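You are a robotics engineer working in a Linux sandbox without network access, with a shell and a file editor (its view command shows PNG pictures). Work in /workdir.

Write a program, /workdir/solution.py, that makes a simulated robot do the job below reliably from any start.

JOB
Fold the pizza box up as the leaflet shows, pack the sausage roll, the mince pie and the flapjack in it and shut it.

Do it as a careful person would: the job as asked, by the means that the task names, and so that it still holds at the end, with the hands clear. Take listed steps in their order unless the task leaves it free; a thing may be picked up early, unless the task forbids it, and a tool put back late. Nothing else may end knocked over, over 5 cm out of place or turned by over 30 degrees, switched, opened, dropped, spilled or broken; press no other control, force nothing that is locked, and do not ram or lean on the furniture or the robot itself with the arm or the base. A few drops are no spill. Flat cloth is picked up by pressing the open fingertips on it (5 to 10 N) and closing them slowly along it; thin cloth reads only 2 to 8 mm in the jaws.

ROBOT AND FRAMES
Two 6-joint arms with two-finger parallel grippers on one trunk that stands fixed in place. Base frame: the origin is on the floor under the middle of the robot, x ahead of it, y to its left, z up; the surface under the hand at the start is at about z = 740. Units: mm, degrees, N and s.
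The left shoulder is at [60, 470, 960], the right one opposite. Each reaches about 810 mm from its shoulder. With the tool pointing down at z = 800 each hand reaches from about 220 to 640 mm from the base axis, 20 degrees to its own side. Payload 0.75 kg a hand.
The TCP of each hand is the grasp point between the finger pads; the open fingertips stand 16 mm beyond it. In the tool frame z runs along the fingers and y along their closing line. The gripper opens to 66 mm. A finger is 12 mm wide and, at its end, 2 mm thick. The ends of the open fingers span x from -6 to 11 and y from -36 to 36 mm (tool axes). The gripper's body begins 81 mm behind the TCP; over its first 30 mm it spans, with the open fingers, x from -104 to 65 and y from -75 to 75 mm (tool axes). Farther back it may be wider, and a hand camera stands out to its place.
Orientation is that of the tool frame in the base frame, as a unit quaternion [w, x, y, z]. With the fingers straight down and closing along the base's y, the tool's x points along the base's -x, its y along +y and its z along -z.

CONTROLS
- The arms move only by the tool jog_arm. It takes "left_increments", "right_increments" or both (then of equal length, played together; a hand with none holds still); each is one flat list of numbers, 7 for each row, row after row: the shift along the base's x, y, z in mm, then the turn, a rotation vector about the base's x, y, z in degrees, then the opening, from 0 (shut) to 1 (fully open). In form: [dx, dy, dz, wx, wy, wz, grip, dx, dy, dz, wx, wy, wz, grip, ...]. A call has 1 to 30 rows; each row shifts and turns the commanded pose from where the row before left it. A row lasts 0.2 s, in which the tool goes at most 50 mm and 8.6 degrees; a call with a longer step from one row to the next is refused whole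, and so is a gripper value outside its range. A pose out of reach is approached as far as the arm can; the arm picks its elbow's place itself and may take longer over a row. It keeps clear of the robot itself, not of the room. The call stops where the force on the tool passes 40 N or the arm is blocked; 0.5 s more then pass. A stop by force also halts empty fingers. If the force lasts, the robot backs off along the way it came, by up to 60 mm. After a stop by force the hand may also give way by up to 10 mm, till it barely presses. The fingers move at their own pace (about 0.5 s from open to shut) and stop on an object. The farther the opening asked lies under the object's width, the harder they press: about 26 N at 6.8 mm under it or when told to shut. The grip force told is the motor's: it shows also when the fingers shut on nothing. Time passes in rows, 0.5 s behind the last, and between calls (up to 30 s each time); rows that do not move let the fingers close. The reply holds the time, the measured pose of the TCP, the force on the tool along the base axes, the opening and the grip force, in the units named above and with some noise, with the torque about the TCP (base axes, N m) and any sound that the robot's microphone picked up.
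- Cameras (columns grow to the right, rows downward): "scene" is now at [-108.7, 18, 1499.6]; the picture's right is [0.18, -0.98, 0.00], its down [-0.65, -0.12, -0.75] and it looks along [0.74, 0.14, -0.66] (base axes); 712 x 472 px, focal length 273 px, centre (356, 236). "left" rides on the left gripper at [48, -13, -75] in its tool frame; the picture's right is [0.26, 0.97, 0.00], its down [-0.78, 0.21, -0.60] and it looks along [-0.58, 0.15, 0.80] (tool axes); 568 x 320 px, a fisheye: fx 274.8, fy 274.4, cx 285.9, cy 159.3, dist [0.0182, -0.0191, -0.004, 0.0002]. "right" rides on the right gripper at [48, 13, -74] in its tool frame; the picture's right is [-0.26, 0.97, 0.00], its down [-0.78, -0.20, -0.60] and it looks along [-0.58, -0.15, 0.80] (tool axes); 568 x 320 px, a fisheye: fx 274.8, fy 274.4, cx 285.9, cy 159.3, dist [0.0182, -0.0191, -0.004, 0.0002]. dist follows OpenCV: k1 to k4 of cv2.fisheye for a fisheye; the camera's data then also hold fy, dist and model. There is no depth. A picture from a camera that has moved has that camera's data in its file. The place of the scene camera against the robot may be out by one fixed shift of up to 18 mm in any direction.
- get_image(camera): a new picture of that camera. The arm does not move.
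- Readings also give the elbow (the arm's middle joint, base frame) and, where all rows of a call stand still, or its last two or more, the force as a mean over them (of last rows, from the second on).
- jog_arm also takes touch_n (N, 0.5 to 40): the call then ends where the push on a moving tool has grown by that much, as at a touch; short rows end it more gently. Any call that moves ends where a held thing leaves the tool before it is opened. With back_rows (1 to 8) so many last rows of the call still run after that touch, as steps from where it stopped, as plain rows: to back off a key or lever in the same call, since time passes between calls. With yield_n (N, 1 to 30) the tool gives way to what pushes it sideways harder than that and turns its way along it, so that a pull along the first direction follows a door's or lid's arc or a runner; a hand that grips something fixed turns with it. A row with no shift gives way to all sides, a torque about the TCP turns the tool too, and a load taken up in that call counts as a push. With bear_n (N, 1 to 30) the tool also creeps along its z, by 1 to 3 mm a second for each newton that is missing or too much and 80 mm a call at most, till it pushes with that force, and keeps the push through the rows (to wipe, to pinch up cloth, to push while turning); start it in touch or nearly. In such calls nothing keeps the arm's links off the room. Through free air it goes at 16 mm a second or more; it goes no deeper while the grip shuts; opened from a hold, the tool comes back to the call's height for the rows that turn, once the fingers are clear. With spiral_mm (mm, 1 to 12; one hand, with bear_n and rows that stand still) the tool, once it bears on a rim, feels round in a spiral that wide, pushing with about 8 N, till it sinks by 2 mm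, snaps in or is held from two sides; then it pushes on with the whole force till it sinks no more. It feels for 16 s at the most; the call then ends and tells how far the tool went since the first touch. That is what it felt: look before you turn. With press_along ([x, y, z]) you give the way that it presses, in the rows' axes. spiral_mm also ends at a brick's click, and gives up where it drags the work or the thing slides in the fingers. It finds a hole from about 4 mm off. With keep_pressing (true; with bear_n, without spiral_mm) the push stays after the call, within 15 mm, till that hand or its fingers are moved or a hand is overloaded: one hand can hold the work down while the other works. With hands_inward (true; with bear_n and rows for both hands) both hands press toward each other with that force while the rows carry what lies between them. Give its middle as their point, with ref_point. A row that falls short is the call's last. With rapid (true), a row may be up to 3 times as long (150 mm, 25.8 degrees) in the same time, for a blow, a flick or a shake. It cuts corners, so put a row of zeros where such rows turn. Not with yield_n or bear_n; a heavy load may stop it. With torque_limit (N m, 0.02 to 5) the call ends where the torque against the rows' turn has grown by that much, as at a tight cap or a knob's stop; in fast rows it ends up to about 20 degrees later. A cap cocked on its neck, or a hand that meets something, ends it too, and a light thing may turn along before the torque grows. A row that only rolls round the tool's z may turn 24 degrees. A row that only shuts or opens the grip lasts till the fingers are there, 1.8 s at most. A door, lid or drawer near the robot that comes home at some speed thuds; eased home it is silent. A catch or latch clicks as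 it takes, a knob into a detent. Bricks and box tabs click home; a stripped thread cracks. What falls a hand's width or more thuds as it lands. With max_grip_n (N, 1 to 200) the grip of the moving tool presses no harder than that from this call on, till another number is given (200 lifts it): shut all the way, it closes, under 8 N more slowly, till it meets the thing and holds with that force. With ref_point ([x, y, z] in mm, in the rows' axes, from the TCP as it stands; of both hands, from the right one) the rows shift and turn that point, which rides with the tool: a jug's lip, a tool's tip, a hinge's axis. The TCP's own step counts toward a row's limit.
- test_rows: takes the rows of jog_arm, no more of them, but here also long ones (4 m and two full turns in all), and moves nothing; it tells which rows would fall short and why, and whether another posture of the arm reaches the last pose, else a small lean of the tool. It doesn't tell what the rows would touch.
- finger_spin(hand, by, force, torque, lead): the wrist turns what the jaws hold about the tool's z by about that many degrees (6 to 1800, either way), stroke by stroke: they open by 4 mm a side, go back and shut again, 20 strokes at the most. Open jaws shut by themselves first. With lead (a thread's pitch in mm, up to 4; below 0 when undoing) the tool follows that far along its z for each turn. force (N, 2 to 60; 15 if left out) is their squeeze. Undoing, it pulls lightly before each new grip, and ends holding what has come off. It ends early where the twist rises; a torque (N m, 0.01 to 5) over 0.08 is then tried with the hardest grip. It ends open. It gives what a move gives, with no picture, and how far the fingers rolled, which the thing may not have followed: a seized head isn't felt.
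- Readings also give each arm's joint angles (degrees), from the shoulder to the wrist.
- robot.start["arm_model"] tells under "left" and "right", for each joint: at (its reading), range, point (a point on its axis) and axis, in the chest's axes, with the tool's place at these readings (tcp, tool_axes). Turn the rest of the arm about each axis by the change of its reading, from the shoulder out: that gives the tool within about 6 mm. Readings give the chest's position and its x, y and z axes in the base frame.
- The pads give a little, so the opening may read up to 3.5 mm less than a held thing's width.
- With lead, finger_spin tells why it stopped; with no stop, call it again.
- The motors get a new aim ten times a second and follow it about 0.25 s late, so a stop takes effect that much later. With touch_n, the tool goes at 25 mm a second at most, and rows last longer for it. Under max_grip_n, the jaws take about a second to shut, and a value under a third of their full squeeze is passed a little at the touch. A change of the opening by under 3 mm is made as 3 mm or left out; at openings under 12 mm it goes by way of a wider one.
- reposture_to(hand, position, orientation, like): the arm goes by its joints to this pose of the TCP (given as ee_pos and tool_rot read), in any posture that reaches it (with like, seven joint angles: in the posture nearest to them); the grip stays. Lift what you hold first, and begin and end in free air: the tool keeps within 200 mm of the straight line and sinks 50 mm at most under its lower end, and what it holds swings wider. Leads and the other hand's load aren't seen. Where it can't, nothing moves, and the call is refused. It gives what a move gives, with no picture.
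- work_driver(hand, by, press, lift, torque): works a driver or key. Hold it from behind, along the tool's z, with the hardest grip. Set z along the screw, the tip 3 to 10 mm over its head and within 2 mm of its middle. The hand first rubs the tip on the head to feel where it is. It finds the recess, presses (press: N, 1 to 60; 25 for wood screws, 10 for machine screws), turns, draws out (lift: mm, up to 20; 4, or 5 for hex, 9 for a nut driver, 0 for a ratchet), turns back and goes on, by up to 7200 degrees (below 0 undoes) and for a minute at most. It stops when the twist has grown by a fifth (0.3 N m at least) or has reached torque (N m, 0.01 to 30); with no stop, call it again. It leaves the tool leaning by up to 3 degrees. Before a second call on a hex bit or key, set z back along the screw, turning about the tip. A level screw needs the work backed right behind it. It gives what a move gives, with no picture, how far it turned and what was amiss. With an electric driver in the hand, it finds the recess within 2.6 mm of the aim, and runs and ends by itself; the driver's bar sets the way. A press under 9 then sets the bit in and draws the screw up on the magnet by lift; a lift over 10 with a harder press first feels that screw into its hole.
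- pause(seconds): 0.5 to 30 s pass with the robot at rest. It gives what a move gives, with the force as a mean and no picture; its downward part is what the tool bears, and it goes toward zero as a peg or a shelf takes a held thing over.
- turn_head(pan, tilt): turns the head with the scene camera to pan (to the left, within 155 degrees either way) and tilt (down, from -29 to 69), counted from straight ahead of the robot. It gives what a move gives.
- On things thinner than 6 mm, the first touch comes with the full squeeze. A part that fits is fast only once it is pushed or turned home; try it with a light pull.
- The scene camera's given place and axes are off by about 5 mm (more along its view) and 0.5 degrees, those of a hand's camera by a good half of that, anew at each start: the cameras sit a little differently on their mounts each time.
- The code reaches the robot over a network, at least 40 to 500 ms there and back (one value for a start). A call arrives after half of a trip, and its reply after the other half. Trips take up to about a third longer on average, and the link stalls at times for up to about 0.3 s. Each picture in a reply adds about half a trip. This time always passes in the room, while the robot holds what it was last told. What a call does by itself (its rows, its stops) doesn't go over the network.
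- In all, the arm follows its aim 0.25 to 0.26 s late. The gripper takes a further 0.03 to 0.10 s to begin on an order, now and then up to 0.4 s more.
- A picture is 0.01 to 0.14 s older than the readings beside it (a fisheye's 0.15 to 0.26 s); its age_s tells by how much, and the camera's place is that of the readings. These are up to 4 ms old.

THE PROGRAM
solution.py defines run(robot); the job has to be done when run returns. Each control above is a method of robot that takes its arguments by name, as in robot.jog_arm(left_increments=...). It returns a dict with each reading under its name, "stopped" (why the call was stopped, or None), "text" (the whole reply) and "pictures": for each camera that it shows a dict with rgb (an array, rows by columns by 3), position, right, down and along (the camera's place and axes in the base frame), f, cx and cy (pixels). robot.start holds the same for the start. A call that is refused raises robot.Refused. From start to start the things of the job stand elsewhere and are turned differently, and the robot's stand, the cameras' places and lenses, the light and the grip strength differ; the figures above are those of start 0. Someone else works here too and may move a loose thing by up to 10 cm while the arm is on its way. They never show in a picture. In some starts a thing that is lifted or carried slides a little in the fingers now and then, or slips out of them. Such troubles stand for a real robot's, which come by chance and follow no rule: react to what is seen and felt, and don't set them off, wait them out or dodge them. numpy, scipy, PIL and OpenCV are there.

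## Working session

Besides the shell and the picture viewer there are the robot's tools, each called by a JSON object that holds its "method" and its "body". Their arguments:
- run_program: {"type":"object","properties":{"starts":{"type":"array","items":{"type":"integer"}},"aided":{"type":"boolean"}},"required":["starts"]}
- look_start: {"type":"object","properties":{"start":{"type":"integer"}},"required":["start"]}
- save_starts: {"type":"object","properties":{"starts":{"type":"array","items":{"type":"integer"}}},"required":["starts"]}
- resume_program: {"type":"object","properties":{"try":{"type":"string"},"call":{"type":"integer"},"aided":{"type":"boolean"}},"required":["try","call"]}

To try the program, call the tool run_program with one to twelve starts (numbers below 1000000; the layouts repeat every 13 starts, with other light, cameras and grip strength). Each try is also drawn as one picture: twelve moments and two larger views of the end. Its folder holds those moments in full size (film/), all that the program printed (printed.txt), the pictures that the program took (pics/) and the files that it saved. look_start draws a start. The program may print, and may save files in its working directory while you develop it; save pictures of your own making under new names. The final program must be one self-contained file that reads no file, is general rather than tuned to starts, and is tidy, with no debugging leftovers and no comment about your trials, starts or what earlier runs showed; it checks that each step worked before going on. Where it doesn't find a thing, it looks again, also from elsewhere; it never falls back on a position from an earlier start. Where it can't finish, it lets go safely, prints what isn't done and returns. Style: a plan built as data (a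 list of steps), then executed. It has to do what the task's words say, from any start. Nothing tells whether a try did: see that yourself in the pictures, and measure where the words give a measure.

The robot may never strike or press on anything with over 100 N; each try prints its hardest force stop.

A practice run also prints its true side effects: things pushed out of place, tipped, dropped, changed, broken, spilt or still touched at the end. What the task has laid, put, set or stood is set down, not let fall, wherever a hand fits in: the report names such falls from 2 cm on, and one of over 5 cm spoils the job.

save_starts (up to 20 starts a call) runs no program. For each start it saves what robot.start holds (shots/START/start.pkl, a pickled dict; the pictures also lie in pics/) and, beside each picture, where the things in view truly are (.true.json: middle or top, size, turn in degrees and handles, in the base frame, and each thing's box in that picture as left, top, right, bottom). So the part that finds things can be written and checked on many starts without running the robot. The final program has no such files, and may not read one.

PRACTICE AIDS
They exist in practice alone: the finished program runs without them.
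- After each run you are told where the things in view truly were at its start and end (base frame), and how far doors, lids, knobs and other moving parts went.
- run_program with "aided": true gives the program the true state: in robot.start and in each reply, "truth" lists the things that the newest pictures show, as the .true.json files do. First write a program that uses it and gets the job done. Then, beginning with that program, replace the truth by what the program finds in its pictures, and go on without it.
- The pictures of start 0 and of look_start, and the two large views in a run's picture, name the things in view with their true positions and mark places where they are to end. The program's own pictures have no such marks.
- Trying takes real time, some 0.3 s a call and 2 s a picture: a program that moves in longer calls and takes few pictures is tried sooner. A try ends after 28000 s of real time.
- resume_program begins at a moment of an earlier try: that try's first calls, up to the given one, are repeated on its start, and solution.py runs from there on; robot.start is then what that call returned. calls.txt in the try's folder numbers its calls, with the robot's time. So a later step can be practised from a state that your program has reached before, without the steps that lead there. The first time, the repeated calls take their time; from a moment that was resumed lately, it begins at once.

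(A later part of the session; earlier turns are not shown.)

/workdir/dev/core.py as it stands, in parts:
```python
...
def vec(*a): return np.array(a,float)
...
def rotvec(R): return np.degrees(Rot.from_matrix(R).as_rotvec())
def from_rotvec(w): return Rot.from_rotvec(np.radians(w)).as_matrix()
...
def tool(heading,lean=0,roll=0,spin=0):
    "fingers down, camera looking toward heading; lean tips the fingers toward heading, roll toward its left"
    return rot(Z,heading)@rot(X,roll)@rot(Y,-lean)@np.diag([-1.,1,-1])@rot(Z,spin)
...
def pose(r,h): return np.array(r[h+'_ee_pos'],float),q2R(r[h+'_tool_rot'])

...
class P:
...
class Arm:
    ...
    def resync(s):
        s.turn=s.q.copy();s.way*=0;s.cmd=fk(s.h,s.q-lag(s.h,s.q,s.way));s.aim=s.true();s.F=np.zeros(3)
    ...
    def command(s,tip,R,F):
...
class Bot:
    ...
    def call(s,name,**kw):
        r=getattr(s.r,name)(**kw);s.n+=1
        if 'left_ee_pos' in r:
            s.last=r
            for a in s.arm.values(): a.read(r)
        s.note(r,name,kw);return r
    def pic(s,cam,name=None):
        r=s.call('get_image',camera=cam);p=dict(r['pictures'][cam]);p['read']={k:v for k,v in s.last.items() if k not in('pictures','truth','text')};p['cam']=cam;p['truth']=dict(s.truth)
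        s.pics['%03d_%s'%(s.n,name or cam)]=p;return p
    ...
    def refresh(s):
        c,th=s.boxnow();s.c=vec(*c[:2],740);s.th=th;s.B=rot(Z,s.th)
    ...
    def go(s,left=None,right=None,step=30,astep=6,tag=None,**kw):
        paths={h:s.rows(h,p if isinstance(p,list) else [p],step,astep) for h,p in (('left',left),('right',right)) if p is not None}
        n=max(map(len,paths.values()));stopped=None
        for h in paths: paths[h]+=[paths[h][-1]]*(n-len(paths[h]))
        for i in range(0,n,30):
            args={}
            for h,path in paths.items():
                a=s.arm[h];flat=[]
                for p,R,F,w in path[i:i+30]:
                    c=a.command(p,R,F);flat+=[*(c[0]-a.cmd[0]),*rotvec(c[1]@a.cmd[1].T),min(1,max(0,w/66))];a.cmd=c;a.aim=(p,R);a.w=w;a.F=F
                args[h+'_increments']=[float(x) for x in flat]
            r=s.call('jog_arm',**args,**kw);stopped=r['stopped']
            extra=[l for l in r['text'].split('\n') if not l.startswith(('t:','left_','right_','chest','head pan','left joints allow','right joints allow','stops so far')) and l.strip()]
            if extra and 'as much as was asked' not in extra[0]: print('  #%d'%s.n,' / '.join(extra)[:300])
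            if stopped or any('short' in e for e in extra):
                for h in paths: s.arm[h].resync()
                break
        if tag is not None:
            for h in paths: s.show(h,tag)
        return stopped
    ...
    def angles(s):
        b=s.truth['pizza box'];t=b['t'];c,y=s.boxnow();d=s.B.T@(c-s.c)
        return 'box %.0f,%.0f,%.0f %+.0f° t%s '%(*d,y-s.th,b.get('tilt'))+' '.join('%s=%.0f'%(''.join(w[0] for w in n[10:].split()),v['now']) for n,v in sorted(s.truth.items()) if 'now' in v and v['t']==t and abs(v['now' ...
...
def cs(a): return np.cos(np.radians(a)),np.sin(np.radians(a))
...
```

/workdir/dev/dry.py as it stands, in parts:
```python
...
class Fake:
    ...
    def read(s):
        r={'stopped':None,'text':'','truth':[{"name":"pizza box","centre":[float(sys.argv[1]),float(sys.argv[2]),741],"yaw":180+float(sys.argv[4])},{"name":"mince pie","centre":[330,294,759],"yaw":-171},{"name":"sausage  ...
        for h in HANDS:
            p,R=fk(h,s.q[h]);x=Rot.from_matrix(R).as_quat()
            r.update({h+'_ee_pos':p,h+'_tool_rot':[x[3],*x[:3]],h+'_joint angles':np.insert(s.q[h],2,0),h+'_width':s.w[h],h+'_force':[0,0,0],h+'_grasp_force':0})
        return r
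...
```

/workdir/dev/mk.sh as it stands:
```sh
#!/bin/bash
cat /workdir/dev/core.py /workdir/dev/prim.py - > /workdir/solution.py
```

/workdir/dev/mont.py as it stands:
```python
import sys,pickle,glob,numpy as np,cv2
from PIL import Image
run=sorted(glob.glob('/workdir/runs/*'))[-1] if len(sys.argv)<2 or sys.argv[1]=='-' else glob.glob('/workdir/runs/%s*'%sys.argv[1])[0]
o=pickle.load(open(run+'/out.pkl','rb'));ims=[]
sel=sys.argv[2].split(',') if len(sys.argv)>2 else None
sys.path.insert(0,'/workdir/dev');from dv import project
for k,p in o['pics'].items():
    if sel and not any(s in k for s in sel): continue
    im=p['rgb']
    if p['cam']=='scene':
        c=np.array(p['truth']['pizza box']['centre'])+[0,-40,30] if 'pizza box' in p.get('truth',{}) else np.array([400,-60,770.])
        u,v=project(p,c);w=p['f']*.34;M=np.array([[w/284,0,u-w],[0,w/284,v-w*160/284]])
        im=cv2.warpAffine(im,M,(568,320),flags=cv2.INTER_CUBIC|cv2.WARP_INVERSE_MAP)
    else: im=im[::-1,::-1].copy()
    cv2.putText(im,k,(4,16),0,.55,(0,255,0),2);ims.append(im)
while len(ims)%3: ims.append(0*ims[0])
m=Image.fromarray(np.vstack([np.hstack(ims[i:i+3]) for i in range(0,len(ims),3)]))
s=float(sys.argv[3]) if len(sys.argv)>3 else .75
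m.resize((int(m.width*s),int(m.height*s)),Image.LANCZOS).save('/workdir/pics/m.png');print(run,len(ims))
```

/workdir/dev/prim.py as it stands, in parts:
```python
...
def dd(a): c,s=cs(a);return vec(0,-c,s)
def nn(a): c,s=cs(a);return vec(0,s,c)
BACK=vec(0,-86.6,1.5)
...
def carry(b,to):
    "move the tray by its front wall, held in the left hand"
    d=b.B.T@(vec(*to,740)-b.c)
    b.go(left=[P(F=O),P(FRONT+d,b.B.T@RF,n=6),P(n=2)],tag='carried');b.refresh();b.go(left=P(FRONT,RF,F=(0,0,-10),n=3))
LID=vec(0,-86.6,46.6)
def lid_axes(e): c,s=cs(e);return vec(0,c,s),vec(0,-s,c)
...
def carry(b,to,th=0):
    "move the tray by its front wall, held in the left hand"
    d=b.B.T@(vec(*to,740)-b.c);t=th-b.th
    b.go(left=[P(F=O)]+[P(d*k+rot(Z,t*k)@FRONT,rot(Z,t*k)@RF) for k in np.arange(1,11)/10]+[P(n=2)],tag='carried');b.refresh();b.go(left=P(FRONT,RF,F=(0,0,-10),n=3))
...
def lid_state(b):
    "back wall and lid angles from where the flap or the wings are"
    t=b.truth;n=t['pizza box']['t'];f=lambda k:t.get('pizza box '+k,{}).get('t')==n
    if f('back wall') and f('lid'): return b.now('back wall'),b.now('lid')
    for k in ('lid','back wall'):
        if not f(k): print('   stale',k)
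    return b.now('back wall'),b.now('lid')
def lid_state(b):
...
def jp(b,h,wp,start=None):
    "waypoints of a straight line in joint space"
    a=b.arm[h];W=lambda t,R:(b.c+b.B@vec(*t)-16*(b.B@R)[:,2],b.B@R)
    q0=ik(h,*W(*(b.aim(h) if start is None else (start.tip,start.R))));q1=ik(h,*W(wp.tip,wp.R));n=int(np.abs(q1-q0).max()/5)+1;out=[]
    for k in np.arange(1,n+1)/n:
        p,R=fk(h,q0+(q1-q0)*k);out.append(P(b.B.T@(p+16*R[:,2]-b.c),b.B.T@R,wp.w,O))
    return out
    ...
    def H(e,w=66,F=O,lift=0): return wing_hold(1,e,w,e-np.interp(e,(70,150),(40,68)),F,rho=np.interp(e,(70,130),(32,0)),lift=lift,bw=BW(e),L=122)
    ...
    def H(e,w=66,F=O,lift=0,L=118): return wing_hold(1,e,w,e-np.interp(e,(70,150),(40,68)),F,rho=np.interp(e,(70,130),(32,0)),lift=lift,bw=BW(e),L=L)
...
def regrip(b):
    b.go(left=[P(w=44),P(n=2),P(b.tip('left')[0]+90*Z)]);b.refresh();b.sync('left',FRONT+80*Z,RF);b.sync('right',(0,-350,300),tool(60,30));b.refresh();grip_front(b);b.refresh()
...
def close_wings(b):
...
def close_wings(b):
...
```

```bash
cd /workdir; grep -hE "=1[5-9][0-9]" runs/*/printed.txt | cut -c1-170 | head -40; python3 - <<'E'
import pickle
o=pickle.load(open('runs/053_start4/out.pkl','rb'))
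for t in o['log'][-1]['r']['truth']: print(t)
E
```

```text
#6 125 l [-28.4  61.2  16.6] e [-3.2 -2.9  1.4] F [-8  9  3] w 40.2 0.0 box 1,1,1 +0° t0 lbe=-1 lfe=-1 ls=80 rbe=-11 rfe=151 rs=80
#9 pinch l [-80.2  60.   14. ] e [1.3 0.8 0. ] F [-4  6  2] w 24.9 0.5 box 2,2,1 +0° t0 lbe=-1 lfe=-1 ls=80 rbe=-11 rfe=151 rs=75
#9 ear r [ 35.8 -62.9  15.2] e [ 3.7 -2.7  1. ] F [-8 -7  3] w 39.6 0.0 box 2,1,2 +1° t0 fw=90 iw=100 lbe=153 llw=1 ls=89 rbe=-12 rfe=90 rs=89 wt=80
     box 3,1,2 +1° t0 fw=90 iw=100 lbe=156 llw=1 ls=89 rbe=-12 rfe=90 rs=89 wt=81
     box 3,1,1 +1° t0 fw=90 iw=100 lbe=156 llw=1 ls=89 rbe=-12 rfe=90 rs=89 wt=81
     box 3,1,1 +1° t0 fw=90 iw=100 lbe=155 llw=1 ls=89 rbe=-12 rfe=90 rs=89 wt=81
#10 ear r [-31.7 -63.   16.1] e [-1.6  0.2  1.9] F [-3 -8  3] w 39.9 0.0 box 0,0,1 +0° t0 lbe=-1 rbe=158
#17 ear r [ 32.3 -65.8  15.2] e [ 2.2 -2.6  1.1] F [-10 -10   4] w 39.6 0.0 box -2,1,1 +0° t0 lbe=150 llw=1 rbe=81
#28 pulled l [  5.3 -71.7   7.3] e [5.3 2.3 1.3] F [ 2 -5 22] w 65.7 0.1 box 0,7,1 +0° t0 lbe=151 lf=35 rbe=144
#28 pulled r [  -0.6 -306.9   16.5] e [-0.6  0.2  0.8] F [-1 -3  5] w 1.8 32.9 box 0,7,1 +0° t0 lbe=151 lf=35 rbe=144
#29 68 r [  -3.2 -168.4  210.8] e [-3.2  0.5  1.6] F [-8 -8 -2] w 1.8 32.7 box 0,8,1 -0° t0 bw=33 lbe=151 llw=1 l=40 rbe=144
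#10 ear r [-32.  -61.9  16.1] e [-2.   1.4  2. ] F [-2 -9  3] w 39.9 0.1 box 0,0,1 +0° t0 lbe=-1 rbe=159
     box -1,0,1 -0° t0 lbe=-1 rbe=168
#18 ear r [ 32.6 -65.5  15.6] e [ 2.5 -2.3  1.4] F [-10 -10   4] w 39.9 0.1 box -3,0,1 +0° t0 lbe=159 llw=1 rbe=101
     box -2,1,1 +0° t0 lbe=164 llw=1 rbe=101
#10 ear r [-32.3 -61.9  16.2] e [-2.3  1.3  2. ] F [-2 -9  3] w 39.9 0.1 box 0,0,1 +0° t0 lbe=-1 rbe=162
     box -1,-0,1 +0° t0 lbe=-1 rbe=168
     box -2,1,1 +2° t0 lbe=156 llw=1 rbe=101
{'name': 'pizza box', 'centre': [361.0, -34.0, 741.0], 'size': [163.0, 173.0, 3.0], 'yaw': 173.0, 'tilt': 0, 'foot_top_z': [740.0, 743.0]}
{'name': 'pizza box inside', 'top': [361.0, -36.0, 743.0], 'size': [136.0, 136.0], 'yaw': 173.0}
{'name': 'pizza box lid flap', 'centre': [372.0, 56.0, 788.0], 'handles': [[374.0, 66.0, 783.0]], 'moves': 'turns', 'axis': [-0.99, 0.12, 0.0], 'pivot': [370.0, 40.0, 795.0], 'now': 25.2, 'shut_open': [90.0, 0.0]}
{'name': 'pizza box wall top', 'centre': [371.0, 49.0, 787.0], 'moves': 'turns', 'axis': [0.99, -0.12, 0.0], 'pivot': [372.0, 52.0, 786.0], 'now': 81.1, 'shut_open': [90.0, 0.0]}
{'name': 'pizza box inner wall', 'centre': [371.0, 45.0, 765.0], 'handles': [[371.0, 44.0, 751.0]], 'moves': 'turns', 'axis': [0.99, -0.12, 0.0], 'pivot': [371.0, 45.0, 788.0], 'now': 97.8, 'shut_open': [90.0, 0.0]}
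{'name': 'pizza box front wall', 'centre': [372.0, 52.0, 764.0], 'moves': 'turns', 'axis': [0.99, -0.12, 0.0], 'pivot': [372.0, 52.0, 741.0], 'now': 89.4, 'shut_open': [90.0, 0.0]}
{'name': 'pizza box back wall', 'centre': [350.0, -121.0, 764.0], 'moves': 'turns', 'axis': [-0.99, 0.12, 0.0], 'pivot': [350.0, -120.0, 741.0], 'now': 87.9, 'shut_open': [90.0, 0.0]}
{'name': 'pizza box lid', 'centre': [360.0, -41.0, 790.0], 'moves': 'turns', 'axis': [-0.99, 0.12, 0.0], 'pivot': [350.0, -122.0, 786.0], 'now': 89.3, 'shut_open': [90.0, 0.0]}
{'name': 'pizza box right front ear', 'centre': [318.0, 55.0, 765.0], 'handles': [[341.0, 52.0, 761.0]], 'moves': 'turns', 'axis': [0.02, 0.0, -1.0], 'pivot': [290.0, 58.0, 765.0], 'now': 89.6, 'shut_open': [90.0, 0.0]}
{'name': 'pizza box right back ear', 'centre': [295.0, -107.0, 764.0], 'handles': [[314.0, -108.0, 761.0]], 'moves': 'turns', 'axis': [-0.02, 0.0, 1.0], 'pivot': [269.0, -107.0, 765.0], 'now': 95.5, 'shut_open': [90.0, 0.0]}
{'name': 'pizza box right lid wing', 'centre': [283.0, -27.0, 773.0], 'handles': [[284.0, -17.0, 762.0]], 'moves': 'turns', 'axis': [-0.12, -0.99, -0.05], 'pivot': [284.0, -31.0, 790.0], 'now': 87.2, 'shut_open': [90.0, 0.0]}
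{'name': 'pizza box right side', 'centre': [280.0, -24.0, 764.0], 'moves': 'turns', 'axis': [0.12, 0.99, 0.0], 'pivot': [280.0, -24.0, 741.0], 'now': 88.7, 'shut_open': [90.0, 0.0]}
{'name': 'pizza box left side', 'centre': [442.0, -44.0, 764.0], 'moves': 'turns', 'axis': [-0.12, -0.99, 0.0], 'pivot': [442.0, -44.0, 741.0], 'now': 88.9, 'shut_open': [90.0, 0.0]}
{'name': 'slate board', 'centre': [330.0, 294.0, 744.0], 'size': [160.0, 260.0, 8.0], 'yaw': -171.0, 'tilt': 0, 'foot_top_z': [740.0, 748.0]}
{'name': 'pizza box leaflet', 'centre': [684.0, -422.0, 873.0], 'size': [420.0, 193.0, 265.0], 'yaw': -101.0, 'tilt': 0, 'foot_top_z': [740.0, 1005.0]}
```

```bash
cd /workdir; cat >> dev/prim.py <<'E'
def flap_pinch(b,hold=30,top=176):
    bw0,psi0=lid_state(b)
    def Q(psi,phi=None,w=66,rho=None,a=25,r=24,f=0,back=0):
        d,n=dd(psi),nn(psi);A=BACK+45.1*dd(np.interp(psi,(psi0-20,psi0,105),(bw0-18,bw0,88)))+(162.3-a)*d-1.5*n
        if phi is not None:
            c,s=cs(phi);y=vec(a+r*c+1.5*s,1.5+r*s-1.5*c);w=np.hypot(*y);rho=np.degrees(np.arctan2(*y)) if rho is None else rho
        R=tool(0,5,90-psi+rho);return P(A+w/2*(d*cs(rho)[1]+n*cs(rho)[0])-back*R[:,2],R,w,f*n)
    p=psi0-8
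    b.go(right=jp(b,'right',Q(p,rho=p-40,back=80))+[P(n=2),Q(p,rho=p-40)]+[Q(a,rho=a-40,f=1.5*(a-p)/(105-p)) for a in np.linspace(p,105,12)]+[P(n=2)],tag='up');print(lid_state(b))
    F=lambda phi:Q(np.interp(phi,(110,180),(105,85)),phi,a=np.interp(phi,(56,150),(25,30)),r=np.interp(phi,(56,150),(23,30)),rho=np.interp(phi,(50,120,180),(65,35,0)),f=np.interp(phi,(110,180),(1.5,0)))
    b.go(right=[F(x) for x in range(50,101,5)],tag='100');b.pic('right')
    b.go(right=[F(x) for x in range(105,151,5)],tag='150');b.pic('right')
    b.go(right=[F(x) for x in range(155,top+1,5)]+[P(w=0),P(n=2)],tag='flat');b.pic('right');print(lid_state(b))
    b.call('pause',seconds=hold)
    b.go(right=[Q(85,w=w,rho=np.interp(w,(10,66),(0,45)),a=30) for w in np.linspace(12,66,10)]+[Q(a,rho=a-40) for a in np.linspace(85,p,6)]+[Q(p,rho=p-40,back=80)],tag='off');print(lid_state(b),b.angles())
def shut(b,H):
    b.refresh()
    b.go(right=[H(24,-3),P(H(24).tip+vec(15,0,40),F=O)],tag='let go');b.call('pause',seconds=5);print(lid_state(b),b.angles())
    R=tool(-90,20)
    def T(e,f): d,o=lid_axes(e);return P(LID+135*d+3*o,R,40,-f*o)
    b.go(left=jp(b,'left',P(T(40,0).tip+40*Z,R,40))+[T(40,0),P(n=2)]+[T(e,5) for e in range(36,11,-4)],right=P((0,-150,170)),tag='12');print(lid_state(b),b.angles())
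    b.go(left=[T(e,8) for e in (9,6,3,0)]+[T(0,20),P(n=3)],tag='home');print(lid_state(b),b.angles())
    b.go(left=[P(F=O,n=4),P((0,70,150))],tag='free')
    for _ in range(2): b.call('pause',seconds=20);print(b.angles(),lid_state(b))
E
dev/mk.sh <<'E'
def exp(b):
    regrip(b);carry(b,(385,27),0);b.refresh();flap_pinch(b)
    carry(b,(365,-32),-10);b.refresh();shut(b,close_wings(b))
E
python3 dev/dry.py 349 -11 52 0
```

```text
front l; carried l; up r; (52.0, 55.0)
100 r; 150 r; flat r; (52.0, 55.0)
off r; (52.0, 55.0) box 0,0,1 +0° tNone 
carried l; grip l; 78 l; 78 r; 56 l; 56 r; 44 l; 44 r; 36 l; 36 r; open l; open r; 24 r; MARK 30
let go r; (52.0, 55.0) box 0,0,1 +0° tNone 
12 l; 12 r; (52.0, 55.0) box 0,0,1 +0° tNone 
home l; (52.0, 55.0) box 0,0,1 +0° tNone 
free l; box 0,0,1 +0° tNone  (52.0, 55.0)
box 0,0,1 +0° tNone  (52.0, 55.0)
```

{"method": "resume_program", "body": {"try": "047_start4", "call": 193, "aided": true}}

```text
start 4: the program ran to its end; ended at 924 s after 48 calls; force stops 0; side effects: none; picture: runs/054_start4/film.png
truly, at the start (base frame, mm): pizza box middle [397.0, -62.0, 742.0], turned 180.0 degrees; sausage roll middle [317.0, 378.0, 759.0], turned -167.0 degrees; pizza box inside top [397.0, -63.0, 743.0], turned 180.0 degrees; mince pie middle [330.0, 294.0, 759.0], turned -171.0 degrees; flapjack middle [343.0, 210.0, 757.0], turned -176.0 degrees; pizza box right front ear middle [294.0, 51.0, 742.0], turned to 0.0 degrees (shut 90.0, open 0.0); pizza box right side middle [293.0, -61.0, 742.0], turned to -0.0 degrees (shut 90.0, open 0.0); pizza box front wall middle [398.0, 48.0, 742.0], turned to -0.0 degrees (shut 90.0, open 0.0); pizza box wall top middle [398.0, 74.0, 742.0], turned to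 0.0 degrees (shut 90.0, open 0.0); pizza box inner wall middle [398.0, 99.0, 742.0], turned to 0.0 degrees (shut 90.0, open 0.0); slate board middle [330.0, 294.0, 744.0], turned -171.0 degrees; pizza box right back ear middle [293.0, -170.0, 742.0], turned to -0.0 degrees (shut 90.0, open 0.0); pizza box back wall middle [397.0, -171.0, 742.0], turned to -0.0 degrees (shut 90.0, open 0.0); pizza box left front ear middle [502.0, 49.0, 742.0], turned to 0.0 degrees (shut 90.0, open 0.0); pizza box left side middle [501.0, -62.0, 742.0], turned to -0.0 degrees (shut 90.0, open 0.0); pizza box left back ear middle [501.0, -171.0, 742.0], turned to -0.0 degrees (shut 90.0, open 0.0)
truly, at the end (base frame, mm): pizza box middle [380.0, 54.0, 741.0], turned 154.0 degrees; sausage roll middle [398.0, 30.0, 754.0], turned 71.0 degrees; pizza box inside top [380.0, 52.0, 743.0], turned 154.0 degrees; mince pie middle [400.0, 101.0, 754.0], turned 58.0 degrees; flapjack middle [342.0, 68.0, 752.0], turned 55.0 degrees; pizza box lid flap middle [321.0, -71.0, 932.0], turned to 103.7 degrees (shut 90.0, open 0.0); pizza box left lid wing middle [404.0, -95.0, 859.0], turned to 58.9 degrees (shut 90.0, open 0.0); pizza box lid middle [321.0, -70.0, 853.0], turned to 31.5 degrees (shut 90.0, open 0.0); pizza box wall top middle [417.0, 129.0, 787.0], turned to 81.1 degrees (shut 90.0, open 0.0); pizza box inner wall middle [415.0, 125.0, 765.0], turned to 97.9 degrees (shut 90.0, open 0.0); pizza box front wall middle [418.0, 132.0, 764.0], turned to 89.4 degrees (shut 90.0, open 0.0); pizza box right lid wing middle [249.0, -20.0, 859.0], turned to 56.8 degrees (shut 90.0, open 0.0); pizza box right front ear middle [368.0, 152.0, 765.0], turned to 89.6 degrees (shut 90.0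, open 0.0); pizza box left side middle [454.0, 18.0, 764.0], turned to 88.7 degrees (shut 90.0, open 0.0); pizza box right side middle [307.0, 89.0, 764.0], turned to 88.7 degrees (shut 90.0, open 0.0); pizza box left back ear middle [396.0, -45.0, 764.0], turned to 93.2 degrees (shut 90.0, open 0.0)
truly, parts that move: pizza box right front ear turns from 90 (shut) to 0 (open) degrees: 0 at the start, 0 to 89.6 on the way, 89.6 at the end; pizza box right side turns from 90 (shut) to 0 (open) degrees: -0 at the start, -0 to 91.8 on the way, 88.7 at the end; pizza box front wall turns from 90 (shut) to 0 (open) degrees: -0 at the start, -0 to 89.6 on the way, 89.4 at the end; pizza box wall top turns from 90 (shut) to 0 (open) degrees: 0 at the start, 0 to 81.8 on the way, 81.1 at the end; pizza box inner wall turns from 90 (shut) to 0 (open) degrees: 0 at the start, 0 to 99.1 on the way, 97.9 at the end; pizza box right back ear turns from 90 (shut) to 0 (open) degrees: -0 at the start, -0 to 100.9 on the way, 100.7 at the end; pizza box back wall turns from 90 (shut) to 0 (open) degrees: -0 at the start, -0 to 79.2 on the way, 45.2 at the end; pizza box left front ear turns from 90 (shut) to 0 (open) degrees: 0 at the start, 0 to 89.6 on the way, 89.6 at the end
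 t0 bw=67 llw=70 l=37 lf=104 rlw=76
#28 78 r [ 55.6 -59.3 156.7] e [ 0.9 -1.4 -2.8] F [-4 -6  1] w 66.0 0.1 box -2,8,1 +1° t0 bw=67 llw=70 l=37 lf=104 rlw=76
#29 56 l [-65.1   1.9 137. ] e [8.4 4.  0.3] F [-8  4  6] w 1.8 32.6 box 6,10,1 -4° t0 bw=70 llw=105 l=56 lf=104 rlw=91
#29 56 r [ 47.3 -16.6 132.9] e [ 3.2 -5.  -5.4] F [ -2 -11   2] w 66.0 0.4 box 6,10,1 -4° t0 bw=70 llw=105 l=56 lf=104 rlw=91
#31 44 l [-59.6  18.4 124.2] e [14.5  3.5  7.1] F [-1  1  9] w 2.1 33.1 box 10,12,1 -3° t0 bw=74 llw=105 l=59 lf=105 rlw=93
#31 44 r [ 52.    0.3 121.7] e [ 7.2 -5.5  0.9] F [ -1 -12   8] w 66.0 0.3 box 10,12,1 -3° t0 bw=74 llw=105 l=59 lf=105 rlw=93
#32 36 l [-58.1  25.4 121. ] e [18.2  1.6 18.9] F [-1  1 16] w 1.8 32.8 box 14,18,1 +1° t0 bw=76 llw=106 l=59 lf=104 rlw=90
#32 36 r [ 56.6  10.5 118.5] e [ 9.1 -4.6 11.1] F [ -2 -17  18] w 66.0 0.2 box 14,18,1 +1° t0 bw=76 llw=106 l=59 lf=104 rlw=90
#33 open l [-91.8 117.8 117.1] e [ 5.2 -1.   1.9] F [ 4 -2 -9] w 7.8 0.0 box 1,40,1 -5° t0 bw=77 llw=86 l=58 lf=104 rlw=89
#33 open r [ 50.5  18.3 106. ] e [-1.5  2.3 -0.1] F [-1 -3  7] w 66.0 0.1 box 1,40,1 -5° t0 bw=77 llw=86 l=58 lf=104 rlw=89
#35 24 r [ 55.8  33.5 102.9] e [ 3.8  7.3 19.4] F [ 1 -4 20] w 66.0 0.3 box 5,56,1 -6° t0 bw=78 llw=85 l=58 lf=104 rlw=90
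MARK 35
#36 let go r [ 69.5  25.9 122.7] e [ 0.6 -1.3  1.4] F [-1  0 -4] w 66.0 0.1 box 15,45,1 +3° t0 bw=79 llw=84 l=56 lf=104 rlw=85
(np.float64(97.1808362167718), np.float64(153.3808362167718)) box 15,45,1 +3° t0 bw=79 llw=84 l=56 lf=104 rlw=84
#40 12 l [ 3.4 48.8 75.1] e [ 3.4  4.  -2.5] F [2 0 4] w 39.6 0.0 box -9,28,1 -11° t0 bw=45 llw=59 l=32 lf=104 rlw=57
#40 12 r [   0.1 -151.9  167. ] e [ 0.1 -1.9 -3. ] F [ 4  6 -4] w 66.0 0.1 box -9,28,1 -11° t0 bw=45 llw=59 l=32 lf=104 rlw=57
(np.float64(59.30445393617673), np.float64(90.80445393617673)) box -9,28,1 -11° t0 bw=45 llw=59 l=32 lf=104 rlw=57
#42 home l [-5.5 56.2 28.8] e [ -5.5   7.8 -20.8] F [-1 -1  2] w 39.6 0.0 box -9,28,1 -11° t0 bw=45 llw=59 l=32 lf=104 rlw=57
(np.float64(59.30445393617673), np.float64(90.80445393617673)) box -9,28,1 -11° t0 bw=45 llw=59 l=32 lf=104 rlw=57
#44 free l [  5.1  68.7 150.5] e [ 5.1 -1.3  0.5] F [ 1 -2 -5] w 39.6 0.0 box -9,28,1 -11° t0 bw=45 llw=59 l=32 lf=104 rlw=57
box -9,28,1 -11° t0 bw=45 llw=59 l=32 lf=104 rlw=57 (np.float64(59.30445393617673), np.float64(90.80445393617673))
box -9,28,1 -11° t0 bw=45 llw=59 l=32 lf=104 rlw=57 (np.float64(59.30445393617673), np.float64(90.80445393617673))
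```

```bash
cd /workdir; head -30 runs/054*/printed.txt | cut -c1-200; python3 dev/mont.py - ; python3 - <<'E'
import pickle
o=pickle.load(open('runs/054_start4/out.pkl','rb'))
for i,e in enumerate(o['log']):
    x=[(t['name'][10:],t['now']) for t in e['r'].get('truth',[]) if 'back ear' in t['name']]
    if x: print(i,x,end='; ')
E
```

```text
#4 front l [ 1.7 83.1 14.3] e [ 1.7 -0.2  0.3] F [ 0 -1 15] w 8.4 32.9 box 0,5,1 +0° t0 bw=40 lf=57
#5 carried l [ 37.7 113.7  14.6] e [-0.5 -1.9  0.6] F [ 5 -8 -5] w 8.4 32.6 box 33,34,2 -2° t0 bw=40 lf=56
#9 up r [ -2.9 -31.9 206.2] e [-2.9  1.   1.3] F [-5 -7  1] w 66.0 0.2 box -0,1,1 +0° t0 llw=56 l=21 lf=58 rlw=57
(np.float64(84.4695323428836), np.float64(105.0695323428836))
#11 100 r [ -0.7 -35.  190.5] e [-0.7  3.5  4.4] F [-6 -8  1] w 38.4 1.1 box -1,1,1 +0° t0 llw=56 l=26 lf=86 rlw=57
  #13 stopped in row 10 (right hand): the held thing left the tool; the commanded pose is now the measured one
#13 150 r [ -0.9 -73.6 192. ] e [0. 0. 0.] F [0 0 3] w 18.0 1.4 box -1,1,1 +0° t0 llw=56 l=36 lf=125 rlw=57
#15 flat r [  -0.7 -104.9  178.9] e [-0.7  0.8  1.7] F [ -8 -10   5] w 4.5 32.8 box -0,1,2 +0° t0 llw=56 l=56 lf=172 rlw=57
(np.float64(40.28313734962996), np.float64(96.78313734962995))
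#19 off r [  -6.4 -266.1  193.1] e [ 0.6 -2.  -4.6] F [ 7  3 -3] w 66.0 0.1 box 1,2,1 +0° t0 l=29 lf=104 rlw=57
(np.float64(33.3299738601853), np.float64(62.6299738601853)) box 1,2,1 +0° t0 l=29 lf=104 rlw=57
#21 carried l [ 3.  17.8 14.2] e [ 2.6 -0.3  0.2] F [-6  9  2] w 8.4 33.0 box -12,-62,2 -10° t0 llw=56 l=29 lf=104 rlw=57
#27 grip l [ -83.  -100.9  167.5] e [ 4.9 -1.8  3.1] F [-2  3  2] w 1.8 32.9 box 2,-1,2 +0° t0 bw=56 llw=56 l=33 lf=104 rlw=57
#28 78 l [-81.3 -52.  164.1] e [ 0.8 -3.8  2.6] F [ 4 -9  0] w 1.8 33.5 box -2,8,1 +1° t0 bw=67 llw=70 l=37 lf=104 rlw=76
#28 78 r [ 55.6 -59.3 156.7] e [ 0.9 -1.4 -2.8] F [-4 -6  1] w 66.0 0.1 box -2,8,1 +1° t0 bw=67 llw=70 l=37 lf=104 rlw=76
#29 56 l [-65.1   1.9 137. ] e [8.4 4.  0.3] F [-8  4  6] w 1.8 32.6 box 6,10,1 -4° t0 bw=70 llw=105 l=56 lf=104 rlw=91
#29 56 r [ 47.3 -16.6 132.9] e [ 3.2 -5.  -5.4] F [ -2 -11   2] w 66.0 0.4 box 6,10,1 -4° t0 bw=70 llw=105 l=56 lf=104 rlw=91
#31 44 l [-59.6  18.4 124.2] e [14.5  3.5  7.1] F [-1  1  9] w 2.1 33.1 box 10,12,1 -3° t0 bw=74 llw=105 l=59 lf=105 rlw=93
#31 44 r [ 52.    0.3 121.7] e [ 7.2 -5.5  0.9] F [ -1 -12   8] w 66.0 0.3 box 10,12,1 -3° t0 bw=74 llw=105 l=59 lf=105 rlw=93
#32 36 l [-58.1  25.4 121. ] e [18.2  1.6 18.9] F [-1  1 16] w 1.8 32.8 box 14,18,1 +1° t0 bw=76 llw=106 l=59 lf=104 rlw=90
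#32 36 r [ 56.6  10.5 118.5] e [ 9.1 -4.6 11.1] F [ -2 -17  18] w 66.0 0.2 box 14,18,1 +1° t0 bw=76 llw=106 l=59 lf=104 rlw=90
#33 open l [-91.8 117.8 117.1] e [ 5.2 -1.   1.9] F [ 4 -2 -9] w 7.8 0.0 box 1,40,1 -5° t0 bw=77 llw=86 l=58 lf=104 rlw=89
#33 open r [ 50.5  18.3 106. ] e [-1.5  2.3 -0.1] F [-1 -3  7] w 66.0 0.1 box 1,40,1 -5° t0 bw=77 llw=86 l=58 lf=104 rlw=89
#35 24 r [ 55.8  33.5 102.9] e [ 3.8  7.3 19.4] F [ 1 -4 20] w 66.0 0.3 box 5,56,1 -6° t0 bw=78 llw=85 l=58 lf=104 rlw=90
MARK 35
#36 let go r [ 69.5  25.9 122.7] e [ 0.6 -1.3  1.4] F [-1  0 -4] w 66.0 0.1 box 15,45,1 +3° t0 bw=79 llw=84 l=56 lf=104 rlw=85
(np.float64(97.1808362167718), np.float64(153.3808362167718)) box 15,45,1 +3° t0 bw=79 llw=84 l=56 lf=104 rlw=84
#40 12 l [ 3.4 48.8 75.1] e [ 3.4  4.  -2.5] F [2 0 4] w 39.6 0.0 box -9,28,1 -11° t0 bw=45 llw=59 l=32 lf=104 rlw=57
#40 12 r [   0.1 -151.9  167. ] e [ 0.1 -1.9 -3. ] F [ 4  6 -4] w 66.0 0.1 box -9,28,1 -11° t0 bw=45 llw=59 l=32 lf=104 rlw=57
(np.float64(59.30445393617673), np.float64(90.80445393617673)) box -9,28,1 -11° t0 bw=45 llw=59 l=32 lf=104 rlw=57
/workdir/runs/054_start4 6
0 [('right back ear', 100.9), ('left back ear', 93.1)]; 1 [('right back ear', 100.9), ('left back ear', 93.1)]; 2 [('right back ear', 100.9), ('left back ear', 93.1)]; 3 [('right back ear', 100.9), ('left back ear', 93.1)]; 4 [('right back ear', 100.8), ('left back ear', 93.0)]; 5 [('right back ear', 100.8), ('left back ear', 93.0)]; 6 [('right back ear', 100.8), ('left back ear', 93.0)]; 7 [('right back ear', 100.8), ('left back ear', 93.0)]; 8 [('right back ear', 100.8)]; 9 [('right back ear', 100.8)]; 10 [('right back ear', 100.8)]; 11 [('right back ear', 100.8)]; 12 [('right back ear', 100.8)]; 13 [('right back ear', 100.8)]; 14 [('right back ear', 100.8)];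 15 [('right back ear', 100.8)]; 16 [('right back ear', 100.8)]; 17 [('right back ear', 100.8)]; 18 [('right back ear', 100.8)]; 19 [('right back ear', 100.8), ('left back ear', 93.0)]; 20 [('right back ear', 100.8), ('left back ear', 93.0)]; 21 [('right back ear', 100.8)]; 22 [('right back ear', 100.8)]; 25 [('left back ear', 93.0), ('right back ear', 100.8)]; 26 [('left back ear', 93.0), ('right back ear', 100.8)]; 27 [('left back ear', 93.0), ('right back ear', 100.8)]; 28 [('left back ear', 93.0), ('right back ear', 100.8)]; 29 [('left back ear', 93.0), ('right back ear', 100.7)]; 30 [('left back ear', 93.0)]; 31 [('left back ear', 114.8)]; 32 [('left back ear', 124.6)]; 33 [('left back ear', 93.4)]; 34 [('left back ear', 93.4)]; 35 [('left back ear', 93.3)]; 36 [('left back ear', 93.3)]; 37 [('left back ear', 93.3)]; 38 [('left back ear', 93.3)]; 39 [('left back ear', 93.2)]; 40 [('left back ear', 93.2)]; 41 [('left back ear', 93.2)]; 42 [('left back ear', 93.2)]; 43 [('left back ear', 93.2)]; 44 [('left back ear', 93.2)]; 45 [('left back ear', 93.2)]; 46 [('left back ear', 93.2)]; 47 [('left back ear', 93.2)]; 48 [('left back ear', 93.2)]; 
```

View /workdir/pics/m.png

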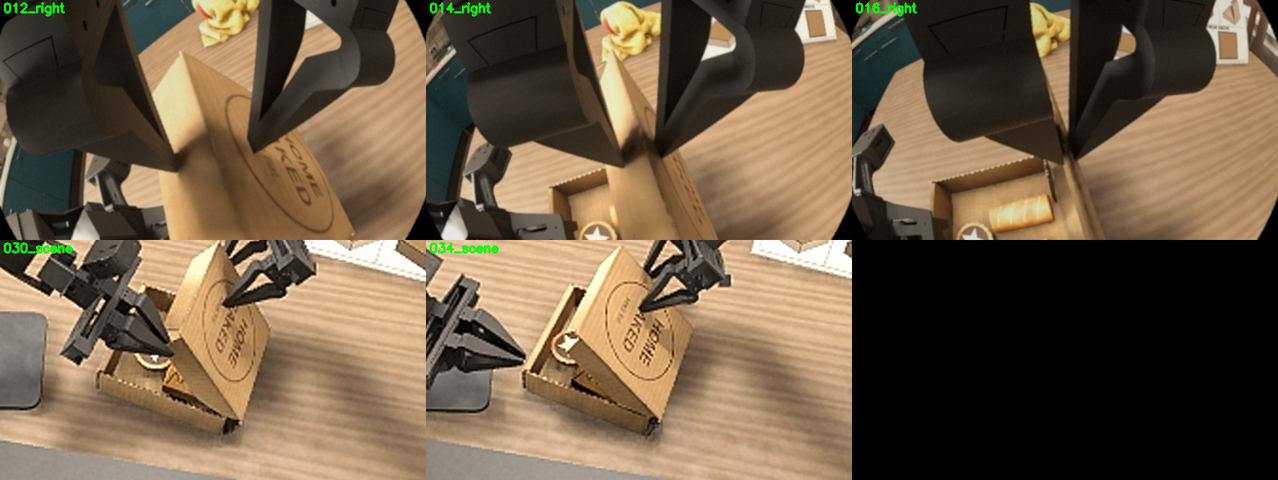

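```bash
cd /workdir; python3 - <<'E'
s=open('dev/core.py').read()
old=s[s.index("        for i in range(0,n,30):\n            args={}"):s.index("        if tag is not None:\n            for h in paths")]
new='''        i=0
        while i<n:
            args={}
            for h,path in paths.items():
                a=s.arm[h];flat=[]
                for p,R,F,w in path[i:i+30]:
                    c=a.command(p,R,F);d=c[0]-a.cmd[0];t=rotvec(c[1]@a.cmd[1].T);d*=min(1,49/(np.linalg.norm(d)+1e-9));t*=min(1,8.5/(np.linalg.norm(t)+1e-9))
                    flat+=[*d,*t,min(1,max(0,w/66))];a.cmd=(a.cmd[0]+d,from_rotvec(t)@a.cmd[1]);a.aim=(p,R);a.w=w;a.F=F
                args[h+'_increments']=[float(x) for x in flat]
            r=s.call('jog_arm',**args,**kw);stopped=r['stopped']
            extra=[l for l in r['text'].split('\\n') if not l.startswith(('t:','left_','right_','chest','head pan','left joints allow','right joints allow','stops so far')) and l.strip()]
            if extra and 'as much as was asked' not in extra[0]: print('  #%d'%s.n,' / '.join(extra)[:300])
            if stopped and 'left the tool' in r['text']:
                i+=int(re.search(r'row (\\d+)',r['text'][r['text'].index('stopped in'):]).group(1))-1;stopped=None
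                for h in paths: s.arm[h].cmd=pose(r,h)
                continue
            if stopped or any('short' in e for e in extra):
                for h in paths: s.arm[h].resync()
                break
            i+=30
'''
open('dev/core.py','w').write(s.replace(old,new))
E
cat >> dev/prim.py <<'E'
def flap_pinch(b,hold=30,top=176):
    bw0,psi0=lid_state(b);T=100
    def Q(psi,phi=None,w=66,rho=None,a=28,r=27,f=0,back=0,g=0):
        d,n=dd(psi),nn(psi);A=BACK+45.1*dd(np.interp(psi,(psi0-20,psi0,105),(bw0-18,bw0,85)))+(162.3-a)*d-1.5*n
        if phi is not None:
            c,s=cs(phi);y=vec(a+r*c+1.5*s,1.5+r*s-1.5*c);w=np.hypot(*y);rho=min(np.degrees(np.arctan2(*y)),(180-phi)/2)
        R=tool(0,5,90-psi+rho);return P(A+w/2*(d*cs(rho)[1]+n*cs(rho)[0])-back*R[:,2],R,w,f*n+g*d)
    p=psi0-8
    b.go(right=jp(b,'right',Q(p,rho=p-38,back=80))+[P(n=2),Q(p,rho=p-38)]+[Q(a,rho=a-38,f=1.5*(a-p)/(T-p)) for a in np.linspace(p,T,12)]+[P(n=2)],tag='up');print(lid_state(b))
    F=lambda phi:Q(np.interp(phi,(110,180),(T,85)),phi,f=np.interp(phi,(110,180),(1.2,.5)),g=np.interp(phi,(70,120),(0,4)))
    b.go(right=[F(x) for x in range(55,101,5)],tag='100');print(lid_state(b))
    b.go(right=[F(x) for x in range(105,141,5)],tag='140');print(lid_state(b))
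    b.go(right=[F(x) for x in range(145,top+1,5)]+[P(w=0),P(n=2)],tag='flat');b.pic('right');print(lid_state(b))
    b.call('pause',seconds=hold)
    b.go(right=[Q(85,w=w,rho=np.interp(w,(10,66),(0,45))) for w in np.linspace(12,66,10)]+[Q(a,rho=a-40) for a in np.linspace(85,p,6)]+[Q(p,rho=p-40,back=80)],tag='off');print(lid_state(b),b.angles())
E
dev/mk.sh <<'E'
def exp(b):
    regrip(b);carry(b,(385,27),0);b.refresh();flap_pinch(b)
    carry(b,(365,-32),-10);b.refresh();shut(b,close_wings(b))
E
python3 dev/dry.py 349 -11 52 0 | grep '!!'
```

```text
(no output)
```

{"method": "resume_program", "body": {"try": "047_start4", "call": 193, "aided": true}}

```text
start 4: the program ran to its end; ended at 925 s after 48 calls; force stops 0; side effects: none; picture: runs/055_start4/film.png
truly, at the start (base frame, mm): pizza box middle [397.0, -62.0, 742.0], turned 180.0 degrees; sausage roll middle [317.0, 378.0, 759.0], turned -167.0 degrees; pizza box inside top [397.0, -63.0, 743.0], turned 180.0 degrees; mince pie middle [330.0, 294.0, 759.0], turned -171.0 degrees; flapjack middle [343.0, 210.0, 757.0], turned -176.0 degrees; pizza box right front ear middle [294.0, 51.0, 742.0], turned to 0.0 degrees (shut 90.0, open 0.0); pizza box right side middle [293.0, -61.0, 742.0], turned to -0.0 degrees (shut 90.0, open 0.0); pizza box front wall middle [398.0, 48.0, 742.0], turned to -0.0 degrees (shut 90.0, open 0.0); pizza box wall top middle [398.0, 74.0, 742.0], turned to 0.0 degrees (shut 90.0, open 0.0); pizza box inner wall middle [398.0, 99.0, 742.0], turned to 0.0 degrees (shut 90.0, open 0.0); slate board middle [330.0, 294.0, 744.0], turned -171.0 degrees; pizza box right back ear middle [293.0, -170.0, 742.0], turned to -0.0 degrees (shut 90.0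, open 0.0); pizza box back wall middle [397.0, -171.0, 742.0], turned to -0.0 degrees (shut 90.0, open 0.0); pizza box left front ear middle [502.0, 49.0, 742.0], turned to 0.0 degrees (shut 90.0, open 0.0); pizza box left side middle [501.0, -62.0, 742.0], turned to -0.0 degrees (shut 90.0, open 0.0); pizza box left back ear middle [501.0, -171.0, 742.0], turned to -0.0 degrees (shut 90.0, open 0.0)
truly, at the end (base frame, mm): pizza box middle [361.0, -17.0, 741.0], turned 167.0 degrees; sausage roll middle [377.0, -57.0, 754.0], turned 78.0 degrees; pizza box inside top [360.0, -18.0, 743.0], turned 167.0 degrees; mince pie middle [362.0, 17.0, 754.0], turned 77.0 degrees; flapjack middle [321.0, -38.0, 752.0], turned 78.0 degrees; pizza box wall top middle [379.0, 65.0, 787.0], turned to 81.1 degrees (shut 90.0, open 0.0); pizza box inner wall middle [378.0, 61.0, 765.0], turned to 97.8 degrees (shut 90.0, open 0.0); pizza box front wall middle [380.0, 68.0, 764.0], turned to 89.4 degrees (shut 90.0, open 0.0); pizza box lid middle [360.0, -21.0, 783.0], turned to 92.0 degrees (shut 90.0, open 0.0); pizza box right front ear middle [328.0, 76.0, 764.0], turned to 89.6 degrees (shut 90.0, open 0.0); pizza box back wall middle [341.0, -101.0, 764.0], turned to 90.7 degrees (shut 90.0, open 0.0); pizza box left back ear middle [397.0, -109.0, 764.0], turned to 92.7 degrees (shut 90.0, open 0.0); pizza box right side middle [281.0, 1.0, 764.0], turned to 89.9 degrees (shut 90.0, open 0.0); pizza box left lid wing middle [436.0, -36.0, 765.0], turned to 87.6 degrees (shut 90.0, open 0.0); pizza box left side middle [440.0, -35.0, 764.0], turned to 89.5 degrees (shut 90.0, open 0.0); slate board middle [330.0, 294.0, 744.0], turned -171.0 degrees
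truly, parts that move: pizza box right front ear turns from 90 (shut) to 0 (open) degrees: 0 at the start, 0 to 89.8 on the way, 89.6 at the end; pizza box right side turns from 90 (shut) to 0 (open) degrees: -0 at the start, -0 to 89.9 on the way, 89.9 at the end; pizza box front wall turns from 90 (shut) to 0 (open) degrees: -0 at the start, -0 to 89.6 on the way, 89.4 at the end; pizza box wall top turns from 90 (shut) to 0 (open) degrees: 0 at the start, 0 to 82 on the way, 81.1 at the end; pizza box inner wall turns from 90 (shut) to 0 (open) degrees: 0 at the start, 0 to 99.1 on the way, 97.8 at the end; pizza box right back ear turns from 90 (shut) to 0 (open) degrees: -0 at the start, -0 to 100.9 on the way, 100.8 at the end; pizza box back wall turns from 90 (shut) to 0 (open) degrees: -0 at the start, -0 to 90.7 on the way, 90.7 at the end; pizza box left front ear turns from 90 (shut) to 0 (open) degrees: 0 at the start, 0 to 89.6 on the way, 89.6 at the end
f=104 rlw=57
#28 78 l [-83.9 -49.5 162.7] e [-1.7 -2.3  1.1] F [ 5 -9  0] w 1.8 32.8 box -3,6,1 +0° t0 bw=74 llw=72 l=29 lf=104 rlw=75
#28 78 r [ 54.6 -57.4 160.4] e [-0.1 -0.4  0.8] F [-4 -6  1] w 66.0 0.0 box -3,6,1 +0° t0 bw=74 llw=72 l=29 lf=104 rlw=75
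#29 56 l [-68.    1.8 136.2] e [ 5.6  3.8 -0.6] F [-12   6   7] w 1.8 33.0 box 3,5,1 -3° t0 bw=81 llw=99 l=44 lf=105 rlw=91
#29 56 r [ 47.2 -14.7 137.7] e [ 3.1 -3.  -0.7] F [ -2 -10   2] w 66.0 0.0 box 3,5,1 -3° t0 bw=81 llw=99 l=44 lf=105 rlw=91
#31 44 l [-66.3  20.4 115. ] e [ 7.8  5.5 -2.2] F [-3  3  5] w 2.1 33.1 box 3,4,1 -3° t0 llw=99 l=53 lf=104 rlw=92
#31 44 r [ 47.7   3.4 120. ] e [ 2.9 -2.4 -0.8] F [ -2 -12   4] w 66.0 0.7 box 3,4,1 -3° t0 llw=99 l=53 lf=104 rlw=92
#32 36 l [-71.3  27.9  98.2] e [ 5.   4.1 -3.9] F [-2  1  3] w 1.8 33.0 box -1,3,1 -1° t0 llw=98 l=59 lf=104 rlw=90
#32 36 r [ 45.1  15.2 106.9] e [-2.4  0.1 -0.5] F [ -4 -10   5] w 66.0 0.0 box -1,3,1 -1° t0 llw=98 l=59 lf=104 rlw=90
#33 open l [-95.3 118.1 115.1] e [ 1.7 -0.7 -0.1] F [ 4 -1 -9] w 7.8 0.1 box -4,7,1 -3° t0 llw=86 l=58 lf=104 rlw=86
#33 open r [ 49.   16.7 103. ] e [-3.   0.6 -3.1] F [-6 -6  2] w 66.0 0.1 box -4,7,1 -3° t0 llw=86 l=58 lf=104 rlw=86
#35 24 r [50.4 27.4 81.4] e [-1.6  1.2 -2.1] F [-3 -4  4] w 66.0 0.1 box -4,7,1 -3° t0 bw=91 llw=87 l=66 lf=104
MARK 35
#36 let go r [ 70.2  25.3 121.8] e [ 1.2 -1.8  0.6] F [ 3  4 -6] w 66.0 0.0 box 1,2,1 +0° t0 llw=87 l=68 lf=104 rlw=87
(np.float64(92.81566192502999), np.float64(161.11566192503)) box 1,2,1 +0° t0 llw=87 l=68 lf=104 rlw=87
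#40 12 l [ 2.  48.8 74.1] e [ 2.   4.  -3.5] F [ 2 -2  5] w 39.9 0.2 box 1,2,1 +0° t0 llw=87 l=79 lf=104 rlw=87
#40 12 r [   0.2 -150.9  169.6] e [ 0.2 -0.9 -0.4] F [ 5  4 -3] w 66.0 0.1 box 1,2,1 +0° t0 llw=87 l=79 lf=104 rlw=87
(np.float64(93.77190217354055), np.float64(172.67190217354056)) box 1,2,1 +0° t0 bw=91 llw=87 l=79 lf=104 rlw=87
#42 home l [-1.2 52.8 39.2] e [ -1.2   4.4 -10.4] F [ 3 -2 15] w 39.9 0.4 box 1,2,1 +0° t0 bw=91 llw=88 l=92 lf=104 rlw=88
(np.float64(95.00410797588114), np.float64(187.00410797588114)) box 1,2,1 +0° t0 bw=91 llw=88 l=92 lf=104 rlw=88
#44 free l [  0.7  69.6 150.4] e [ 0.7 -0.4  0.4] F [ 2 -1 -4] w 39.6 0.1 box 1,2,1 +0° t0 bw=91 llw=88 l=92 lf=103 rlw=88
box 1,2,1 +0° t0 bw=91 llw=88 l=92 lf=103 rlw=88 (np.float64(95.00410797588114), np.float64(187.00410797588114))
box 1,2,1 +0° t0 bw=91 llw=88 l=92 lf=103 rlw=88 (np.float64(95.00410797588114), np.float64(187.00410797588114))
```

```bash
cd /workdir; head -24 runs/055*/printed.txt | cut -c1-170
```

```text
#4 front l [ 1.5 83.3 13.8] e [ 1.5  0.  -0.2] F [ 0 -1 14] w 8.4 32.9 box 0,5,1 +0° t0 bw=40 lf=57
#5 carried l [ 37.2 113.9  14.4] e [-1.  -1.7  0.4] F [ 6 -9 -6] w 8.4 32.6 box 33,34,2 -2° t0 bw=40 lf=56
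#9 up r [ -3.1 -49.6 206. ] e [-3.1  1.4  1.4] F [-5 -7  1] w 66.0 0.2 box -0,2,1 +0° t0 llw=56 l=23 lf=57 rlw=57
(np.float64(77.39954019207497), np.float64(100.39954019207497))
#11 100 r [ -0.8 -50.4 195.5] e [-0.8  4.6  7.5] F [-6 -7  1] w 36.9 0.9 box -0,2,1 +0° t0 llw=56 l=30 lf=83 rlw=57
(np.float64(73.88748932335862), np.float64(103.88748932335862))
#13 140 r [ -0.1 -72.4 194.3] e [-0.1  6.8 11.6] F [-5 -6  2] w 21.6 0.8 box -0,2,1 +0° t0 llw=56 l=39 lf=105 rlw=57
(np.float64(61.658556910822995), np.float64(101.158556910823))
#15 flat r [  -0.4 -102.7  190.1] e [-0.4  5.6 11.4] F [-1 -1  8] w 3.9 32.9 box -0,2,1 +1° t0 llw=56 l=42 lf=172 rlw=57
(np.float64(52.97215832249959), np.float64(94.57215832249959))
#19 off r [  -6.  -261.1  195.5] e [ 1.   0.4 -0.7] F [ 7  3 -3] w 66.0 0.1 box -0,3,1 +1° t0 l=20 lf=104 rlw=57
(np.float64(37.18772394292988), np.float64(56.68772394292988)) box -0,3,1 +1° t0 l=20 lf=104 rlw=57
#21 carried l [ 1.6 18.4 13.8] e [ 0.3  0.4 -0.2] F [-6 10  2] w 8.4 33.0 box -12,-61,2 -9° t0 llw=56 l=19 lf=104 rlw=57
#27 grip l [-86.4 -96.6 166.9] e [ 1.5 -0.9  0.9] F [-5  9 -1] w 1.8 33.0 box 1,0,1 +1° t0 bw=62 llw=56 l=25 lf=104 rlw=57
#28 78 l [-83.9 -49.5 162.7] e [-1.7 -2.3  1.1] F [ 5 -9  0] w 1.8 32.8 box -3,6,1 +0° t0 bw=74 llw=72 l=29 lf=104 rlw=75
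#28 78 r [ 54.6 -57.4 160.4] e [-0.1 -0.4  0.8] F [-4 -6  1] w 66.0 0.0 box -3,6,1 +0° t0 bw=74 llw=72 l=29 lf=104 rlw=75
#29 56 l [-68.    1.8 136.2] e [ 5.6  3.8 -0.6] F [-12   6   7] w 1.8 33.0 box 3,5,1 -3° t0 bw=81 llw=99 l=44 lf=105 rlw=91
#29 56 r [ 47.2 -14.7 137.7] e [ 3.1 -3.  -0.7] F [ -2 -10   2] w 66.0 0.0 box 3,5,1 -3° t0 bw=81 llw=99 l=44 lf=105 rlw=91
#31 44 l [-66.3  20.4 115. ] e [ 7.8  5.5 -2.2] F [-3  3  5] w 2.1 33.1 box 3,4,1 -3° t0 llw=99 l=53 lf=104 rlw=92
#31 44 r [ 47.7   3.4 120. ] e [ 2.9 -2.4 -0.8] F [ -2 -12   4] w 66.0 0.7 box 3,4,1 -3° t0 llw=99 l=53 lf=104 rlw=92
#32 36 l [-71.3  27.9  98.2] e [ 5.   4.1 -3.9] F [-2  1  3] w 1.8 33.0 box -1,3,1 -1° t0 llw=98 l=59 lf=104 rlw=90
#32 36 r [ 45.1  15.2 106.9] e [-2.4  0.1 -0.5] F [ -4 -10   5] w 66.0 0.0 box -1,3,1 -1° t0 llw=98 l=59 lf=104 rlw=90
#33 open l [-95.3 118.1 115.1] e [ 1.7 -0.7 -0.1] F [ 4 -1 -9] w 7.8 0.1 box -4,7,1 -3° t0 llw=86 l=58 lf=104 rlw=86
#33 open r [ 49.   16.7 103. ] e [-3.   0.6 -3.1] F [-6 -6  2] w 66.0 0.1 box -4,7,1 -3° t0 llw=86 l=58 lf=104 rlw=86
```

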